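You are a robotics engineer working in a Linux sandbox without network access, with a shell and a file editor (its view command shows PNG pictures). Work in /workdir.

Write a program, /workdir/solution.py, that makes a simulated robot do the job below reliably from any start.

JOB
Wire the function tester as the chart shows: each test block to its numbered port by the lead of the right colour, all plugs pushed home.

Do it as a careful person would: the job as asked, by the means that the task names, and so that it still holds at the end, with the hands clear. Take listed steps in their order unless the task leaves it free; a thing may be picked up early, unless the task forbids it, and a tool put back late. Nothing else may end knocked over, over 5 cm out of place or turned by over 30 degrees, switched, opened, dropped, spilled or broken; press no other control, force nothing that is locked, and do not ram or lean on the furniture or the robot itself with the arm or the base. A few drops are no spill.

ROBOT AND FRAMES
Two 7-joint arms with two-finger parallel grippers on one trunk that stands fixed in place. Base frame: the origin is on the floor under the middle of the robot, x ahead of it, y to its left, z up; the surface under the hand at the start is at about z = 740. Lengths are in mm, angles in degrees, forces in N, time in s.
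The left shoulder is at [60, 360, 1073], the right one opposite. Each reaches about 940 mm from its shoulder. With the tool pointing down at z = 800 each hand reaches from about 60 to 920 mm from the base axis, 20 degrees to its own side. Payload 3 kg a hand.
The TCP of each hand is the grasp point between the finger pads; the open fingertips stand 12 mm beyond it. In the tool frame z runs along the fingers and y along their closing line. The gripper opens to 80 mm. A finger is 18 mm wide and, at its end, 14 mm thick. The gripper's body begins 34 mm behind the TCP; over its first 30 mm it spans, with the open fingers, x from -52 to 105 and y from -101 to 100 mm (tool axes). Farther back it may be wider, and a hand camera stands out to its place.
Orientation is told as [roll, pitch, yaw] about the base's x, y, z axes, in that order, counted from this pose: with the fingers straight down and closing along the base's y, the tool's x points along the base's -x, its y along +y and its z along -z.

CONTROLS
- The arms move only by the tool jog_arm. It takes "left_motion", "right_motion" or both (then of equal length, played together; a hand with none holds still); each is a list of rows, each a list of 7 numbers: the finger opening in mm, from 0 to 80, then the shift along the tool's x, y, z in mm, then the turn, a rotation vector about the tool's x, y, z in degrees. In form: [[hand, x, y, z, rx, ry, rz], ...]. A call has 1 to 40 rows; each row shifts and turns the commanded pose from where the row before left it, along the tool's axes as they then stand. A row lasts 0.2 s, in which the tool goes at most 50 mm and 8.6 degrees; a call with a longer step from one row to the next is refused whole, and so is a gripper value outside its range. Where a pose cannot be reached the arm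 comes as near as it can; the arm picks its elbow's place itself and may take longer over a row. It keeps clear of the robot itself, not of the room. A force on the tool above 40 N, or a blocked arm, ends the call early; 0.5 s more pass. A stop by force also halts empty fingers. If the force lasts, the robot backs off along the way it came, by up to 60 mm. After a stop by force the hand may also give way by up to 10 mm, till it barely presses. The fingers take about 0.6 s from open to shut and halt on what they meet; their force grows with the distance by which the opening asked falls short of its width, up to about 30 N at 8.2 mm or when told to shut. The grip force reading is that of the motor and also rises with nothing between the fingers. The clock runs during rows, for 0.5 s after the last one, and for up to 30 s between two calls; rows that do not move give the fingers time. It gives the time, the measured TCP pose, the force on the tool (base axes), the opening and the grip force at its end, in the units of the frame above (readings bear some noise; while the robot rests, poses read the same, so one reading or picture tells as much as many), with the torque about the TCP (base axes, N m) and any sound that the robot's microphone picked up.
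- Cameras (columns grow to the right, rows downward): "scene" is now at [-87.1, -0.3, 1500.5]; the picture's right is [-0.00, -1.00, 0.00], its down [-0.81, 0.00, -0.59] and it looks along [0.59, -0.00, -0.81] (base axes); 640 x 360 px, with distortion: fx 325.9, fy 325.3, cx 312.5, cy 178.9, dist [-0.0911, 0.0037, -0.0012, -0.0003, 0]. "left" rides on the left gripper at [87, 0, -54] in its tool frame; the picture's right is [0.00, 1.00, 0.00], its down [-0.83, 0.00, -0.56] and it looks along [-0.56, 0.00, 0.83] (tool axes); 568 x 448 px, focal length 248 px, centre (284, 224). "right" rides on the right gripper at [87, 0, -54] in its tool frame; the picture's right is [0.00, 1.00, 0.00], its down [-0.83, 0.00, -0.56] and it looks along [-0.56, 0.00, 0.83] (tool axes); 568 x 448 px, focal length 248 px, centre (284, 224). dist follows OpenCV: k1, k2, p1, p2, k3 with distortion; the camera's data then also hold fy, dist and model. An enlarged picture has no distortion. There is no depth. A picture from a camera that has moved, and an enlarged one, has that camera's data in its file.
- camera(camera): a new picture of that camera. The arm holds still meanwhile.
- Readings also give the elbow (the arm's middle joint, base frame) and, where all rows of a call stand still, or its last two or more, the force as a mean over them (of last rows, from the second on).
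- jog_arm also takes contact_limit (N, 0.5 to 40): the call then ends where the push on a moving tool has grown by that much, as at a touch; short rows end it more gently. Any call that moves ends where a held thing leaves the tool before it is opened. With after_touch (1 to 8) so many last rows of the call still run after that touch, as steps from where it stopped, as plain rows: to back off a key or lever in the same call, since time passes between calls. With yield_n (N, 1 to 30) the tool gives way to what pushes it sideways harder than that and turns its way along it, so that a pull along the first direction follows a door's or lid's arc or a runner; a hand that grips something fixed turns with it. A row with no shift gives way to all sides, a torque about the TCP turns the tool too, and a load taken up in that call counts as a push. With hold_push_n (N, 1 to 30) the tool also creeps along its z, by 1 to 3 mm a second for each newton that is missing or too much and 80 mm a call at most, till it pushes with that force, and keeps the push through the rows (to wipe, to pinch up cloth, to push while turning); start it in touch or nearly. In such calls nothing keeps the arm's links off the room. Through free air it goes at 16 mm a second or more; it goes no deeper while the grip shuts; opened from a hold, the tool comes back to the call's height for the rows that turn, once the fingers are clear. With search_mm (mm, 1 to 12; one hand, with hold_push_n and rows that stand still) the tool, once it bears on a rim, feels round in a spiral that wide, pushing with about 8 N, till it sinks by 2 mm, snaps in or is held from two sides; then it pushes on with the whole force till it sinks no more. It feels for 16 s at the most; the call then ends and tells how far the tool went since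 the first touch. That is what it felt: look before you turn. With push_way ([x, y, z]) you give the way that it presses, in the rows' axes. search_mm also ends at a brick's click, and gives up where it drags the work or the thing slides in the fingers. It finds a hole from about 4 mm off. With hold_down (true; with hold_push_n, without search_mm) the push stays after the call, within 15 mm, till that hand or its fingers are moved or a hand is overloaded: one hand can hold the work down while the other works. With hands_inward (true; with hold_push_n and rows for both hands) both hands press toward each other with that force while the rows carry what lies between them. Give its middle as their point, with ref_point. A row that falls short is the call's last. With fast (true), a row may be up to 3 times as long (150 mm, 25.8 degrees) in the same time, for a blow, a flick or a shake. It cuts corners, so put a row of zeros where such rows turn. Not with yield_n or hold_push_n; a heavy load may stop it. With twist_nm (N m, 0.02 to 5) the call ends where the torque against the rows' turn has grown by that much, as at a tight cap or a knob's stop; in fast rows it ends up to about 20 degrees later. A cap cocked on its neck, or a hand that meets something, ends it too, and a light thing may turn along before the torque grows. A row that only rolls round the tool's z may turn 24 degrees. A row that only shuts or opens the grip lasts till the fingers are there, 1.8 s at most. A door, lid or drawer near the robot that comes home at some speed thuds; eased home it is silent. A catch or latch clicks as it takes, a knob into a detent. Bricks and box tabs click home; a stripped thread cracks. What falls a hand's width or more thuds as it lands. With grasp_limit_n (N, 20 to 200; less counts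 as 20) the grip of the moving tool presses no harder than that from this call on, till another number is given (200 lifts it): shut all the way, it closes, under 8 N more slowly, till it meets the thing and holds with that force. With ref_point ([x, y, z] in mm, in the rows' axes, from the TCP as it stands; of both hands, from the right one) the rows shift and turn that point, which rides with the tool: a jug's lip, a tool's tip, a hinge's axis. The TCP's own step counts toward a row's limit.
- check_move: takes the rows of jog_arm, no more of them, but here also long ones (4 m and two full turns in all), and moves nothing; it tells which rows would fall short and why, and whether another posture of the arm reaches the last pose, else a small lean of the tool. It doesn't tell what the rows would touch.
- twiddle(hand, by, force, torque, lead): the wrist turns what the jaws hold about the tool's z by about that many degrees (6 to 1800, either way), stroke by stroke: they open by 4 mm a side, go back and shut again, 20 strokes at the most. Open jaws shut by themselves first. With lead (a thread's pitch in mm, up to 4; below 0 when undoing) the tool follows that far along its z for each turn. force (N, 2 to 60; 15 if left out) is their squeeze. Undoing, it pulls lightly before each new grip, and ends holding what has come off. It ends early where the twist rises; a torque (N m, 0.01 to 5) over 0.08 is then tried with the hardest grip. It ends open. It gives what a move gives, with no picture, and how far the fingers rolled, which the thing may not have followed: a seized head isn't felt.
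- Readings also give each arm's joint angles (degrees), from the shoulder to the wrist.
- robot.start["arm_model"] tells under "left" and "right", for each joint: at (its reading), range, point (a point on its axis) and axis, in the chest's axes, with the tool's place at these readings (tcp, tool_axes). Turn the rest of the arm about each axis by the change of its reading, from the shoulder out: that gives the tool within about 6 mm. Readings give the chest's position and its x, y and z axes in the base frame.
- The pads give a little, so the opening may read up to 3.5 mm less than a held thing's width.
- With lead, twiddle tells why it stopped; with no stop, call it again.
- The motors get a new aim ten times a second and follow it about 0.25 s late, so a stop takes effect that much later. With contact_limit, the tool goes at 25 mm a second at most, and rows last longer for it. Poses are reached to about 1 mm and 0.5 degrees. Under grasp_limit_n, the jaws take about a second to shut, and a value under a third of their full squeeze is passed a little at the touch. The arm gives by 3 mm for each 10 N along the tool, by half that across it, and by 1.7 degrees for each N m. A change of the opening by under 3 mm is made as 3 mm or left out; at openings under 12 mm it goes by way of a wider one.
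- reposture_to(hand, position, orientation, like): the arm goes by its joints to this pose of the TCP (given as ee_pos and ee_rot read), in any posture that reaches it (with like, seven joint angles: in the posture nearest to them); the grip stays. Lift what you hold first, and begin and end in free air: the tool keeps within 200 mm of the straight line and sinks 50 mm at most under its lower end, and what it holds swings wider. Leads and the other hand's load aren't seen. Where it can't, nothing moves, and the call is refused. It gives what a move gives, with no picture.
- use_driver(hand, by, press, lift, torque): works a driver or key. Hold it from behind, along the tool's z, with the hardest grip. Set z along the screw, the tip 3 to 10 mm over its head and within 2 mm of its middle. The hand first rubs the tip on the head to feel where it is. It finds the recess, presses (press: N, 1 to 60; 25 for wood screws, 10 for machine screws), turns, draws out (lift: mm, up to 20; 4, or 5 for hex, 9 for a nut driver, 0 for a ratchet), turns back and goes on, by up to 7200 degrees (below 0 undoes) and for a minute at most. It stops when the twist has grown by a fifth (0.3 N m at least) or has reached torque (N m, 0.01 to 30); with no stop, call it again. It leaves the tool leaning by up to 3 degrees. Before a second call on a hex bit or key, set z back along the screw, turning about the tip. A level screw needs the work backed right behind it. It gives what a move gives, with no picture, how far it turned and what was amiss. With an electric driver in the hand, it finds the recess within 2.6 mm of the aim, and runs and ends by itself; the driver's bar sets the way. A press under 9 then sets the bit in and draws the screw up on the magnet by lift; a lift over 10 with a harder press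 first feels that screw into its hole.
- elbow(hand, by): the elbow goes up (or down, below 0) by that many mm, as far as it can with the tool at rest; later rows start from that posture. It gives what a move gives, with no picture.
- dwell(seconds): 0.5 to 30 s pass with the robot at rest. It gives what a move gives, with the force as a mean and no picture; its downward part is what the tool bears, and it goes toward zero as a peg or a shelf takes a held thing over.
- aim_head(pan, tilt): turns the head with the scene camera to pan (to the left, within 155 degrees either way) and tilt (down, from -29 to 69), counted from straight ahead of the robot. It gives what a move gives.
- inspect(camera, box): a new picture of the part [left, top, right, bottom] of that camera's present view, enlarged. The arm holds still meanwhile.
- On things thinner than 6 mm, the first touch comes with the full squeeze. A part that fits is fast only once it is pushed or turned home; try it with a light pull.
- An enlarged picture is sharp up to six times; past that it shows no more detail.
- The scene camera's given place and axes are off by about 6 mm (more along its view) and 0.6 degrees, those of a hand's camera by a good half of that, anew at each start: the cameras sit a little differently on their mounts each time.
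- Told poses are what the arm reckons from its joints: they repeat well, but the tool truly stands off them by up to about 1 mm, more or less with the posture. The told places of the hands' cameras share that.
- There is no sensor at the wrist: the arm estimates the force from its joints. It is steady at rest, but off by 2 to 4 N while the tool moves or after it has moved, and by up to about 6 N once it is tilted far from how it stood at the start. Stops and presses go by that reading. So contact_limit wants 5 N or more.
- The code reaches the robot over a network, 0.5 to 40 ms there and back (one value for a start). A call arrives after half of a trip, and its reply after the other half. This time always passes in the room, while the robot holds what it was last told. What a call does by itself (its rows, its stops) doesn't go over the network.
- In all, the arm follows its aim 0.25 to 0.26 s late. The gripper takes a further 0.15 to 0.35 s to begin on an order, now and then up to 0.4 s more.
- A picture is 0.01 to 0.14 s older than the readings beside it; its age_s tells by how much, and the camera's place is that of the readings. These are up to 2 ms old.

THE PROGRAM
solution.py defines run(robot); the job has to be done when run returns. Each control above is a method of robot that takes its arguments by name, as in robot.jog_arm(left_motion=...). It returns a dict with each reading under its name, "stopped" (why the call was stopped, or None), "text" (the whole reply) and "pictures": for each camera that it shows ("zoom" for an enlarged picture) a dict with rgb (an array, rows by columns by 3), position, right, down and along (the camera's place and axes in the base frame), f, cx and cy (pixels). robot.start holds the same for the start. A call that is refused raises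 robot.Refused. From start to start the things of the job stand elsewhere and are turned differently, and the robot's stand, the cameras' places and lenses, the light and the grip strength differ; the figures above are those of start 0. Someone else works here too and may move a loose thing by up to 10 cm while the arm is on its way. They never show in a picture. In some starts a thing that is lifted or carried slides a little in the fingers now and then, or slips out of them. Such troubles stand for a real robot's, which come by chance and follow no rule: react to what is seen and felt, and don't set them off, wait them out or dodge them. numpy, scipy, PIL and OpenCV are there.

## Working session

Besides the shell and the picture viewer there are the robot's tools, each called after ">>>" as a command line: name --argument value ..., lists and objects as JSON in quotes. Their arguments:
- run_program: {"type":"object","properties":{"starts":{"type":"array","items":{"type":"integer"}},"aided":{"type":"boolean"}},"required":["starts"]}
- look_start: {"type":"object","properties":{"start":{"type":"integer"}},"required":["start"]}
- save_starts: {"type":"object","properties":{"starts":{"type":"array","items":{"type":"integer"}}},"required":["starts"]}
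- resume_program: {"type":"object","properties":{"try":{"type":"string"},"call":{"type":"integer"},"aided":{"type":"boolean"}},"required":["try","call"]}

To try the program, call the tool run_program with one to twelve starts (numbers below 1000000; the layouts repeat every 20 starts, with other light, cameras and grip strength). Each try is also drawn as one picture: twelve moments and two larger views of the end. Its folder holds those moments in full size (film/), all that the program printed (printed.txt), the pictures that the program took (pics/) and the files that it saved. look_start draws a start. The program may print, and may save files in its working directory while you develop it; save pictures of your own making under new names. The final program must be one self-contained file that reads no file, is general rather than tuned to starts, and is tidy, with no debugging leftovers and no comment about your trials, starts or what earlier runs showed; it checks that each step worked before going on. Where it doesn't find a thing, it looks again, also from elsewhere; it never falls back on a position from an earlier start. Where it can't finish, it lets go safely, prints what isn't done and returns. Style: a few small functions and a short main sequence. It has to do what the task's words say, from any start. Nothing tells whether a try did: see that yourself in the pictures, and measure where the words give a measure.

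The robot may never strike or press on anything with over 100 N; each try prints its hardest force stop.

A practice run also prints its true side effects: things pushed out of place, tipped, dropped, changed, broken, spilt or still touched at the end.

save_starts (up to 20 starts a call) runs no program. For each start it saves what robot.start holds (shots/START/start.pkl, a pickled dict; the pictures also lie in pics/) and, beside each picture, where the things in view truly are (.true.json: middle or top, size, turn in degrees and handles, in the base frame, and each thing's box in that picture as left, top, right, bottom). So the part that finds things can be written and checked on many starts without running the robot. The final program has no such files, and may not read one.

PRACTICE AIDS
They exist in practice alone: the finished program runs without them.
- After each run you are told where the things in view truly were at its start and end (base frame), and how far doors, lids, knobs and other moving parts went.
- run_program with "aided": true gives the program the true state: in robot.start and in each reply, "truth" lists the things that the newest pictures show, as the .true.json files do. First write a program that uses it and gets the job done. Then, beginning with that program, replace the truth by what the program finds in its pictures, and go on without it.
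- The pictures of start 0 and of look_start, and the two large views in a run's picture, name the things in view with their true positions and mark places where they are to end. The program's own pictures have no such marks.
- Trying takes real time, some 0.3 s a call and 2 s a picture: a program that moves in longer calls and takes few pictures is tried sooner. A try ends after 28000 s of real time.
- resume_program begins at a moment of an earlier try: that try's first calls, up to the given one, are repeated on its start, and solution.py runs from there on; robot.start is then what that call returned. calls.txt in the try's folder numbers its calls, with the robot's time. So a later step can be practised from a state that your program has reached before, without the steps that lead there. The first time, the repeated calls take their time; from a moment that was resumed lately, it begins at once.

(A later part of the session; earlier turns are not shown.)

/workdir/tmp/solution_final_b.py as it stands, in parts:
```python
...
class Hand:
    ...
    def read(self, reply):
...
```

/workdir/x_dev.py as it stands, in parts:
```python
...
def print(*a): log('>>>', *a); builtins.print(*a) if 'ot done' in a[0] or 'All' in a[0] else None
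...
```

>>> run_program --starts '[3000,3021,3042,3063,3084,3105,3126,3147,3168,3189]' --aided false

```text
start 3000: the program ran to its end; ended at 1071 s after 564 calls; force stops 0; side effects: none; picture: runs/039_start3000/film.png
truly, at the start (base frame, mm): red lead middle [459.0, 39.0, 743.0]; red plug middle [466.0, 315.0, 747.0], turned -91.0 degrees; red plug middle [447.0, -236.0, 747.0], turned -99.0 degrees; blue lead middle [281.0, 70.0, 743.0]; blue plug middle [282.0, 346.0, 747.0], turned -89.0 degrees; blue plug middle [284.0, -206.0, 747.0], turned -84.0 degrees; yellow lead middle [505.0, 115.0, 743.0]; yellow plug middle [512.0, 301.0, 747.0], turned -103.0 degrees; yellow plug middle [494.0, -70.0, 747.0], turned -81.0 degrees; green lead middle [424.0, -154.0, 743.0]; green plug middle [439.0, 61.0, 747.0], turned 80.0 degrees; green plug middle [411.0, -370.0, 747.0], turned -134.0 degrees; white lead middle [375.0, 10.0, 743.0]; white plug middle [336.0, 232.0, 747.0], turned 103.0 degrees; white plug middle [409.0, -213.0, 747.0], turned 96.0 degrees; wiring chart middle [782.0, 126.0, 906.0], turned -86.0 degrees
truly, at the end (base frame, mm): red lead middle [394.0, 238.0, 762.0]; red plug middle [508.0, 405.0, 780.0], turned -102.0 degrees; red plug middle [508.0, 65.0, 780.0], turned 90.0 degrees; blue lead middle [390.0, 149.0, 759.0]; blue plug middle [508.0, -25.0, 780.0], turned 90.0 degrees; blue plug middle [508.0, 310.0, 780.0], turned -21.0 degrees; yellow lead middle [416.0, 180.0, 764.0]; yellow plug middle [508.0, 215.0, 780.0], turned 5.0 degrees; yellow plug middle [508.0, 110.0, 780.0], turned -105.0 degrees; green lead middle [407.0, -94.0, 764.0]; green plug middle [508.0, 20.0, 780.0], turned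 -90.0 degrees; green plug middle [508.0, -195.0, 780.0], turned -14.0 degrees; white lead middle [411.0, -169.0, 775.0]; white plug middle [508.0, -70.0, 780.0], turned -90.0 degrees; white plug middle [508.0, -310.0, 780.0], turned -132.0 degrees
Trying otherwise: the left hand is held back.
All leads are plugged in as the chart shows.

start 3021: the program ran to its end; ended at 1046 s after 549 calls; force stops 0; side effects: none; picture: runs/039_start3021/film.png
truly, at the start (base frame, mm): red lead middle [433.0, 162.0, 743.0]; red plug middle [463.0, 436.0, 747.0], turned -96.0 degrees; red plug middle [399.0, -112.0, 747.0], turned -104.0 degrees; blue lead middle [289.0, 58.0, 743.0]; blue plug middle [309.0, 333.0, 747.0], turned -93.0 degrees; blue plug middle [274.0, -217.0, 747.0], turned -88.0 degrees; yellow lead middle [474.0, -30.0, 743.0]; yellow plug middle [472.0, 155.0, 747.0], turned -100.0 degrees; yellow plug middle [473.0, -216.0, 747.0], turned -78.0 degrees; green lead middle [316.0, 5.0, 743.0]; green plug middle [325.0, 221.0, 747.0], turned -92.0 degrees; green plug middle [311.0, -211.0, 747.0], turned -96.0 degrees; white lead middle [360.0, 70.0, 743.0]; white plug middle [372.0, 296.0, 747.0], turned -93.0 degrees; white plug middle [343.0, -155.0, 747.0], turned -87.0 degrees; wiring chart middle [757.0, -58.0, 906.0], turned -93.0 degrees
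truly, at the end (base frame, mm): red lead middle [394.0, 231.0, 755.0]; red plug middle [508.0, 405.0, 780.0], turned -56.0 degrees; red plug middle [508.0, 65.0, 780.0], turned -90.0 degrees; blue lead middle [390.0, 148.0, 758.0]; blue plug middle [508.0, -25.0, 780.0], turned 90.0 degrees; blue plug middle [508.0, 310.0, 780.0], turned -43.0 degrees; yellow lead middle [412.0, 162.0, 760.0]; yellow plug middle [508.0, 110.0, 780.0], turned 6.0 degrees; yellow plug middle [508.0, 215.0, 780.0], turned 157.0 degrees; green lead middle [407.0, -88.0, 759.0]; green plug middle [508.0, -195.0, 780.0], turned 58.0 degrees; green plug middle [508.0, 20.0, 780.0], turned -6.0 degrees; white lead middle [404.0, -188.0, 758.0]; white plug middle [508.0, -310.0, 780.0], turned -69.0 degrees; white plug middle [508.0, -70.0, 780.0], turned -109.0 degrees
All leads are plugged in as the chart shows.

start 3042: the program ran to its end; ended at 945 s after 478 calls; force stops 0; side effects: none; picture: runs/039_start3042/film.png
truly, at the start (base frame, mm): red lead middle [421.0, -88.0, 743.0]; red plug middle [404.0, 187.0, 747.0], turned -86.0 degrees; red plug middle [433.0, -364.0, 747.0], turned -94.0 degrees; blue lead middle [281.0, 104.0, 743.0]; blue plug middle [282.0, 380.0, 747.0], turned -89.0 degrees; blue plug middle [285.0, -172.0, 747.0], turned -84.0 degrees; yellow lead middle [456.0, 12.0, 743.0]; yellow plug middle [460.0, 198.0, 747.0], turned -102.0 degrees; yellow plug middle [448.0, -174.0, 747.0], turned -80.0 degrees; green lead middle [320.0, 13.0, 743.0]; green plug middle [302.0, 228.0, 747.0], turned -84.0 degrees; green plug middle [344.0, -202.0, 747.0], turned -89.0 degrees; white lead middle [378.0, -18.0, 743.0]; white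 plug middle [364.0, 207.0, 747.0], turned -87.0 degrees; white plug middle [388.0, -244.0, 747.0], turned -80.0 degrees; wiring chart middle [767.0, -86.0, 906.0], turned -92.0 degrees
truly, at the end (base frame, mm): red lead middle [392.0, 184.0, 756.0]; red plug middle [508.0, 355.0, 780.0], turned -32.0 degrees; red plug middle [508.0, 15.0, 780.0], turned -90.0 degrees; blue lead middle [390.0, 100.0, 758.0]; blue plug middle [508.0, -75.0, 780.0], turned 90.0 degrees; blue plug middle [508.0, 260.0, 780.0], turned -43.0 degrees; yellow lead middle [413.0, 116.0, 760.0]; yellow plug middle [508.0, 60.0, 780.0], turned -153.0 degrees; yellow plug middle [508.0, 165.0, 780.0], turned -90.0 degrees; green lead middle [407.0, -140.0, 759.0]; green plug middle [508.0, -245.0, 780.0], turned -86.0 degrees; green plug middle [508.0, -30.0, 780.0], turned 93.0 degrees; white lead middle [405.0, -240.0, 757.0]; white plug middle [508.0, -120.0, 779.0], turned 21.0 degrees; white plug middle [508.0, -360.0, 780.0], turned -141.0 degrees
All leads are plugged in as the chart shows.

start 3063: the program ran to its end; ended at 1162 s after 620 calls; force stops 0; side effects: none; picture: runs/039_start3063/film.png
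truly, at the start (base frame, mm): red lead middle [498.0, -49.0, 743.0]; red plug middle [494.0, 227.0, 747.0], turned -89.0 degrees; red plug middle [497.0, -325.0, 747.0], turned -97.0 degrees; blue lead middle [363.0, 55.0, 743.0]; blue plug middle [321.0, 327.0, 747.0], turned -80.0 degrees; blue plug middle [410.0, -217.0, 747.0], turned -75.0 degrees; yellow lead middle [445.0, -33.0, 743.0]; yellow plug middle [441.0, 153.0, 747.0], turned -99.0 degrees; yellow plug middle [447.0, -219.0, 747.0], turned -77.0 degrees; green lead middle [336.0, -98.0, 744.0]; green plug middle [326.0, 117.0, 747.0], turned -106.0 degrees; green plug middle [358.0, -312.0, 747.0], turned -85.0 degrees; white lead middle [325.0, 0.0, 743.0]; white plug middle [350.0, 224.0, 747.0], turned -93.0 degrees; white plug middle [306.0, -223.0, 747.0], turned -87.0 degrees; wiring chart middle [770.0, 103.0, 906.0], turned -93.0 degrees
truly, at the end (base frame, mm): red lead middle [393.0, 230.0, 755.0]; red plug middle [508.0, 64.0, 779.0], turned -156.0 degrees; red plug middle [508.0, 405.0, 780.0], turned 110.0 degrees; blue lead middle [390.0, 139.0, 757.0]; blue plug middle [508.0, 310.0, 780.0], turned -75.0 degrees; blue plug middle [508.0, -25.0, 780.0], turned 83.0 degrees; yellow lead middle [474.0, 129.0, 769.0]; yellow plug middle [508.0, 215.0, 780.0], turned 90.0 degrees; yellow plug middle [508.0, 110.0, 780.0], turned 90.0 degrees; green lead middle [407.0, -87.0, 758.0]; green plug middle [508.0, -195.0, 780.0], turned -34.0 degrees; green plug middle [508.0, 20.0, 780.0], turned -126.0 degrees; white lead middle [404.0, -193.0, 758.0]; white plug middle [508.0, -70.0, 780.0], turned -90.0 degrees; white plug middle [508.0, -310.0, 780.0], turned 166.0 degrees
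Trying otherwise: the yellow plug did not snap in.
All leads are plugged in as the chart shows.

start 3084: the program ran to its end; ended at 1013 s after 521 calls; force stops 0; side effects: none; picture: runs/039_start3084/film.png
truly, at the start (base frame, mm): red lead middle [525.0, 22.0, 743.0]; red plug middle [497.0, 296.0, 747.0], turned -84.0 degrees; red plug middle [548.0, -253.0, 747.0], turned -93.0 degrees; blue lead middle [385.0, 72.0, 743.0]; blue plug middle [428.0, 344.0, 747.0], turned -97.0 degrees; blue plug middle [347.0, -201.0, 747.0], turned -92.0 degrees; yellow lead middle [488.0, -20.0, 743.0]; yellow plug middle [492.0, 165.0, 747.0], turned -103.0 degrees; yellow plug middle [480.0, -206.0, 747.0], turned -80.0 degrees; green lead middle [426.0, -190.0, 743.0]; green plug middle [448.0, 25.0, 747.0], turned -95.0 degrees; green plug middle [408.0, -405.0, 747.0], turned -99.0 degrees; white lead middle [515.0, -85.0, 743.0]; white plug middle [526.0, 140.0, 748.0], turned -96.0 degrees; white plug middle [501.0, -311.0, 747.0], turned -88.0 degrees; stickers carton middle [873.0, 453.0, 845.0], turned -91.0 degrees
truly, at the end (base frame, mm): red lead middle [443.0, 184.0, 756.0]; red plug middle [558.0, 15.0, 780.0], turned 20.0 degrees; red plug middle [558.0, 355.0, 780.0], turned 90.0 degrees; blue lead middle [439.0, 98.0, 759.0]; blue plug middle [558.0, 260.0, 780.0], turned -172.0 degrees; blue plug middle [558.0, -75.0, 780.0], turned -90.0 degrees; yellow lead middle [463.0, 110.0, 761.0]; yellow plug middle [558.0, 165.0, 780.0], turned 39.0 degrees; yellow plug middle [558.0, 60.0, 780.0], turned 148.0 degrees; green lead middle [456.0, -135.0, 761.0]; green plug middle [558.0, -245.0, 780.0], turned 90.0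 degrees; green plug middle [558.0, -30.0, 780.0], turned 156.0 degrees; white lead middle [455.0, -241.0, 758.0]; white plug middle [558.0, -120.0, 780.0], turned -90.0 degrees; white plug middle [558.0, -360.0, 780.0], turned -177.0 degrees
All leads are plugged in as the chart shows.

start 3105: the program ran to its end; ended at 1083 s after 591 calls; force stops 0; side effects: none; picture: runs/039_start3105/film.png
truly, at the start (base frame, mm): red lead middle [559.0, -32.0, 744.0]; red plug middle [574.0, 241.0, 747.0], turned -116.0 degrees; red plug middle [525.0, -305.0, 747.0], turned -91.0 degrees; blue lead middle [436.0, 41.0, 743.0]; blue plug middle [455.0, 316.0, 747.0], turned -93.0 degrees; blue plug middle [421.0, -234.0, 747.0], turned -88.0 degrees; yellow lead middle [626.0, 107.0, 743.0]; yellow plug middle [638.0, 293.0, 747.0], turned -104.0 degrees; yellow plug middle [611.0, -78.0, 747.0], turned -82.0 degrees; green lead middle [470.0, -9.0, 743.0]; green plug middle [464.0, 207.0, 747.0], turned -88.0 degrees; green plug middle [481.0, -224.0, 747.0], turned -92.0 degrees; white lead middle [577.0, 32.0, 743.0]; white plug middle [532.0, 252.0, 747.0], turned -48.0 degrees; white plug middle [583.0, -191.0, 747.0], turned -68.0 degrees; wiring chart middle [942.0, -38.0, 906.0], turned -92.0 degrees
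truly, at the end (base frame, mm): red lead middle [551.0, 227.0, 757.0]; red plug middle [658.0, 405.0, 780.0], turned -90.0 degrees; red plug middle [658.0, 65.0, 780.0], turned -90.0 degrees; blue lead middle [539.0, 146.0, 758.0]; blue plug middle [658.0, 310.0, 780.0], turned 110.0 degrees; blue plug middle [658.0, -25.0, 780.0], turned -90.0 degrees; yellow lead middle [561.0, 174.0, 779.0]; yellow plug middle [658.0, 215.0, 780.0], turned -172.0 degrees; yellow plug middle [658.0, 110.0, 780.0], turned -35.0 degrees; green lead middle [556.0, -88.0, 760.0]; green plug middle [658.0, 20.0, 780.0], turned 104.0 degrees; green plug middle [658.0, -195.0, 780.0], turned 179.0 degrees; white lead middle [558.0, -177.0, 761.0]; white plug middle [658.0, -70.0, 780.0], turned 127.0 degrees; white plug middle [658.0, -310.0, 780.0], turned 148.0 degrees
Trying otherwise: the left hand is held back.
Trying otherwise: the red plug does not lie free where it was seen.
Trying otherwise: the red plug does not lie free where it was seen.
All leads are plugged in as the chart shows.

start 3126: the program ran to its end; ended at 1020 s after 520 calls; force stops 0; side effects: none; picture: runs/039_start3126/film.png
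truly, at the start (base frame, mm): red lead middle [506.0, 118.0, 744.0]; red plug middle [540.0, 390.0, 747.0], turned -49.0 degrees; red plug middle [416.0, -137.0, 751.0], turned -166.0 degrees; blue lead middle [389.0, 2.0, 743.0]; blue plug middle [403.0, 278.0, 747.0], turned -92.0 degrees; blue plug middle [379.0, -273.0, 747.0], turned -87.0 degrees; yellow lead middle [574.0, -1.0, 743.0]; yellow plug middle [554.0, 184.0, 747.0], turned -95.0 degrees; yellow plug middle [589.0, -186.0, 747.0], turned -73.0 degrees; green lead middle [419.0, -84.0, 743.0]; green plug middle [409.0, 131.0, 747.0], turned -83.0 degrees; green plug middle [434.0, -300.0, 747.0], turned -94.0 degrees; white lead middle [485.0, -2.0, 743.0]; white plug middle [473.0, 223.0, 747.0], turned -88.0 degrees; white plug middle [491.0, -228.0, 747.0], turned -81.0 degrees; wiring chart middle [888.0, 28.0, 906.0], turned -82.0 degrees
truly, at the end (base frame, mm): red lead middle [498.0, 239.0, 762.0]; red plug middle [608.0, 405.0, 780.0], turned -90.0 degrees; red plug middle [608.0, 65.0, 780.0], turned -58.0 degrees; blue lead middle [490.0, 140.0, 757.0]; blue plug middle [608.0, 310.0, 780.0], turned 85.0 degrees; blue plug middle [608.0, -25.0, 780.0], turned -91.0 degrees; yellow lead middle [514.0, 153.0, 760.0]; yellow plug middle [608.0, 215.0, 780.0], turned 135.0 degrees; yellow plug middle [608.0, 110.0, 780.0], turned -125.0 degrees; green lead middle [506.0, -89.0, 759.0]; green plug middle [608.0, 20.0, 780.0], turned 127.0 degrees; green plug middle [608.0, -195.0, 780.0], turned -101.0 degrees; white lead middle [505.0, -192.0, 758.0]; white plug middle [608.0, -70.0, 780.0], turned 49.0 degrees; white plug middle [608.0, -310.0, 780.0], turned 107.0 degrees
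All leads are plugged in as the chart shows.

start 3147: the program ran to its end; ended at 978 s after 504 calls; force stops 0; side effects: none; picture: runs/039_start3147/film.png
truly, at the start (base frame, mm): red lead middle [512.0, -74.0, 743.0]; red plug middle [498.0, 201.0, 747.0], turned -87.0 degrees; red plug middle [522.0, -350.0, 747.0], turned -95.0 degrees; blue lead middle [396.0, -88.0, 743.0]; blue plug middle [430.0, 186.0, 747.0], turned -96.0 degrees; blue plug middle [367.0, -362.0, 747.0], turned -91.0 degrees; yellow lead middle [556.0, -24.0, 743.0]; yellow plug middle [568.0, 162.0, 747.0], turned -105.0 degrees; yellow plug middle [540.0, -209.0, 747.0], turned -82.0 degrees; green lead middle [443.0, -223.0, 743.0]; green plug middle [433.0, -8.0, 747.0], turned -86.0 degrees; green plug middle [458.0, -438.0, 747.0], turned -91.0 degrees; white lead middle [472.0, -59.0, 743.0]; white plug middle [464.0, 167.0, 747.0], turned -89.0 degrees; white plug middle [474.0, -285.0, 747.0], turned -82.0 degrees; wiring chart middle [870.0, -126.0, 906.0], turned -93.0 degrees
truly, at the end (base frame, mm): red lead middle [492.0, 128.0, 757.0]; red plug middle [608.0, -35.0, 780.0], turned 11.0 degrees; red plug middle [608.0, 305.0, 780.0], turned 90.0 degrees; blue lead middle [489.0, 47.0, 758.0]; blue plug middle [608.0, 210.0, 780.0], turned 14.0 degrees; blue plug middle [608.0, -125.0, 780.0], turned -90.0 degrees; yellow lead middle [511.0, 64.0, 765.0]; yellow plug middle [608.0, 10.0, 780.0], turned 90.0 degrees; yellow plug middle [608.0, 115.0, 780.0], turned -145.0 degrees; green lead middle [506.0, -188.0, 759.0]; green plug middle [608.0, -80.0, 780.0], turned -166.0 degrees; green plug middle [608.0, -295.0, 780.0],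 turned 118.0 degrees; white lead middle [505.0, -291.0, 757.0]; white plug middle [608.0, -170.0, 780.0], turned 26.0 degrees; white plug middle [608.0, -410.0, 780.0], turned -170.0 degrees
Trying otherwise: the right hand came to rest on something.
All leads are plugged in as the chart shows.

start 3168: the program ran to its end; ended at 1095 s after 609 calls; force stops 1, the hardest at 40 N; side effects: none; picture: runs/039_start3168/film.png
truly, at the start (base frame, mm): red lead middle [432.0, -77.0, 743.0]; red plug middle [389.0, 195.0, 747.0], turned 108.0 degrees; red plug middle [471.0, -350.0, 747.0], turned 101.0 degrees; blue lead middle [324.0, 59.0, 743.0]; blue plug middle [318.0, 335.0, 747.0], turned -87.0 degrees; blue plug middle [336.0, -217.0, 747.0], turned -82.0 degrees; yellow lead middle [528.0, -92.0, 743.0]; yellow plug middle [521.0, 94.0, 747.0], turned -102.0 degrees; yellow plug middle [532.0, -277.0, 747.0], turned -76.0 degrees; green lead middle [375.0, -180.0, 743.0]; green plug middle [372.0, 35.0, 747.0], turned -88.0 degrees; green plug middle [383.0, -396.0, 747.0], turned -93.0 degrees; white lead middle [494.0, -198.0, 743.0]; white plug middle [540.0, 23.0, 748.0], turned -103.0 degrees; white plug middle [446.0, -418.0, 747.0], turned -97.0 degrees; wiring chart middle [816.0, 18.0, 906.0], turned -80.0 degrees
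truly, at the end (base frame, mm): red lead middle [442.0, 140.0, 755.0]; red plug middle [558.0, 305.0, 780.0], turned 21.0 degrees; red plug middle [558.0, -35.0, 780.0], turned -90.0 degrees; blue lead middle [439.0, 43.0, 757.0]; blue plug middle [558.0, 210.0, 780.0], turned -91.0 degrees; blue plug middle [558.0, -125.0, 780.0], turned -91.0 degrees; yellow lead middle [462.0, 62.0, 762.0]; yellow plug middle [558.0, 115.0, 780.0], turned 34.0 degrees; yellow plug middle [558.0, 10.0, 780.0], turned 131.0 degrees; green lead middle [456.0, -188.0, 759.0]; green plug middle [558.0, -80.0, 780.0], turned -168.0 degrees; green plug middle [558.0, -295.0, 780.0], turned -11.0 degrees; white lead middle [455.0, -288.0, 758.0]; white plug middle [558.0, -410.0, 780.0], turned 15.0 degrees; white plug middle [558.0, -170.0, 780.0], turned 84.0 degrees
Trying otherwise: the right hand is held back.
Trying otherwise: the left hand is held back.
Trying otherwise: the left hand is held back.
Trying otherwise: the blue plug does not lie free where it was seen.
All leads are plugged in as the chart shows.

start 3189: the program ran to its end; ended at 1035 s after 550 calls; force stops 0; side effects: none; picture: runs/039_start3189/film.png
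truly, at the start (base frame, mm): red lead middle [460.0, -1.0, 743.0]; red plug middle [421.0, 272.0, 747.0], turned 25.0 degrees; red plug middle [490.0, -275.0, 747.0], turned 124.0 degrees; blue lead middle [293.0, -30.0, 743.0]; blue plug middle [288.0, 246.0, 747.0], turned -83.0 degrees; blue plug middle [302.0, -306.0, 747.0], turned -74.0 degrees; yellow lead middle [466.0, 124.0, 745.0]; yellow plug middle [477.0, 310.0, 747.0], turned -142.0 degrees; yellow plug middle [452.0, -61.0, 748.0], turned -83.0 degrees; green lead middle [321.0, -19.0, 743.0]; green plug middle [334.0, 197.0, 747.0], turned -91.0 degrees; green plug middle [318.0, -234.0, 747.0], turned -69.0 degrees; white lead middle [341.0, 64.0, 744.0]; white plug middle [371.0, 288.0, 747.0], turned 82.0 degrees; white plug middle [311.0, -160.0, 748.0], turned -96.0 degrees; wiring chart middle [784.0, 194.0, 906.0], turned -83.0 degrees
truly, at the end (base frame, mm): red lead middle [400.0, 265.0, 757.0]; red plug middle [508.0, 455.0, 780.0], turned -54.0 degrees; red plug middle [508.0, 115.0, 780.0], turned -172.0 degrees; blue lead middle [390.0, 200.0, 757.0]; blue plug middle [508.0, 25.0, 780.0], turned 90.0 degrees; blue plug middle [508.0, 360.0, 780.0], turned -31.0 degrees; yellow lead middle [411.0, 213.0, 763.0]; yellow plug middle [508.0, 160.0, 780.0], turned 90.0 degrees; yellow plug middle [508.0, 265.0, 780.0], turned -53.0 degrees; green lead middle [407.0, -38.0, 760.0]; green plug middle [508.0, -145.0, 780.0], turned 102.0 degrees; green plug middle [508.0, 70.0, 780.0], turned 72.0 degrees; white lead middle [405.0, -135.0, 756.0]; white plug middle [508.0, -260.0, 780.0], turned -7.0 degrees; white plug middle [508.0, -20.0, 780.0], turned 90.0 degrees
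All leads are plugged in as the chart shows.
```

```bash
cd /workdir && md5sum solution.py tmp/solution_final_b.py && wc -l solution.py && python3 -c "import ast;ast.parse(open('solution.py').read());print('parses')" && grep -nE "open\(|pickle|truth|imwrite|\.save\(|np\.load" solution.py; ls runs | grep -E "^03[89]" | tr '\n' ' '; echo; for d in runs/038_* runs/039_*; do echo "== $d"; tail -n 3 $d/printed.txt; done
```

```text
f4bf56cb2bd8b0ea3687cc7a67cb37b7  solution.py
f4bf56cb2bd8b0ea3687cc7a67cb37b7  tmp/solution_final_b.py
1320 solution.py
parses
038_start2010 038_start2031 038_start2052 038_start2073 038_start2094 038_start2115 038_start2136 038_start2157 038_start2178 038_start2199 039_start3000 039_start3021 039_start3042 039_start3063 039_start3084 039_start3105 039_start3126 039_start3147 039_start3168 039_start3189 
== runs/038_start2010
All leads are plugged in as the chart shows.
== runs/038_start2031
Trying otherwise: the left hand is held back.
Trying otherwise: the left hand came to rest on something.
All leads are plugged in as the chart shows.
== runs/038_start2052
All leads are plugged in as the chart shows.
== runs/038_start2073
All leads are plugged in as the chart shows.
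== runs/038_start2094
All leads are plugged in as the chart shows.
== runs/038_start2115
All leads are plugged in as the chart shows.
== runs/038_start2136
All leads are plugged in as the chart shows.
== runs/038_start2157
All leads are plugged in as the chart shows.
== runs/038_start2178
All leads are plugged in as the chart shows.
== runs/038_start2199
Trying otherwise: the white plug does not lie free where it was seen.
Trying otherwise: the white plug does not lie free where it was seen.
All leads are plugged in as the chart shows.
== runs/039_start3000
Trying otherwise: the left hand is held back.
All leads are plugged in as the chart shows.
== runs/039_start3021
All leads are plugged in as the chart shows.
== runs/039_start3042
All leads are plugged in as the chart shows.
== runs/039_start3063
Trying otherwise: the yellow plug did not snap in.
All leads are plugged in as the chart shows.
== runs/039_start3084
All leads are plugged in as the chart shows.
== runs/039_start3105
Trying otherwise: the red plug does not lie free where it was seen.
Trying otherwise: the red plug does not lie free where it was seen.
All leads are plugged in as the chart shows.
== runs/039_start3126
All leads are plugged in as the chart shows.
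== runs/039_start3147
Trying otherwise: the right hand came to rest on something.
All leads are plugged in as the chart shows.
== runs/039_start3168
Trying otherwise: the left hand is held back.
Trying otherwise: the blue plug does not lie free where it was seen.
All leads are plugged in as the chart shows.
== runs/039_start3189
All leads are plugged in as the chart shows.
```

View /workdir/runs/039_start3063/film.png

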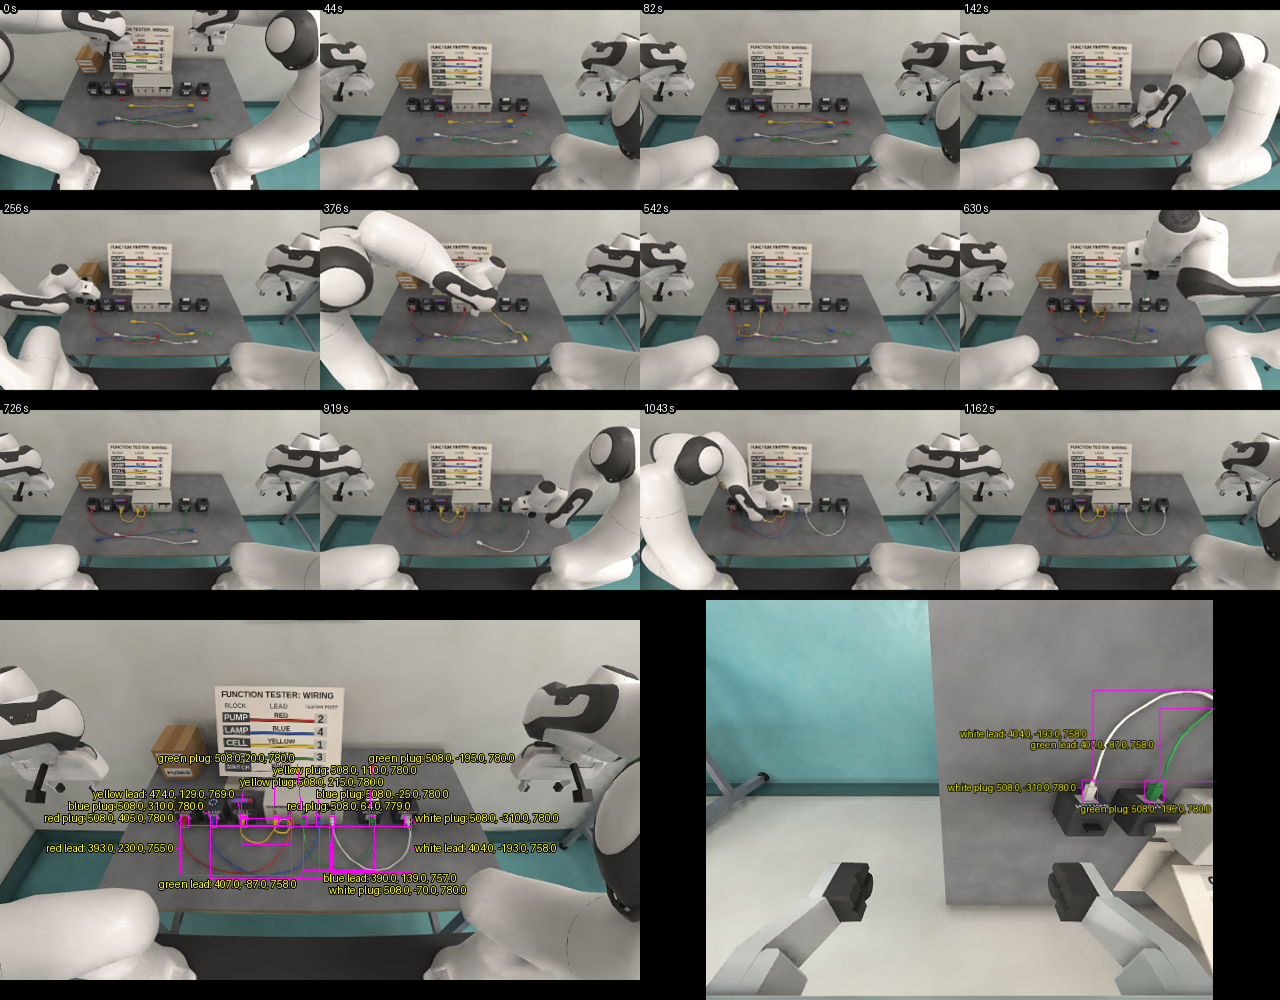

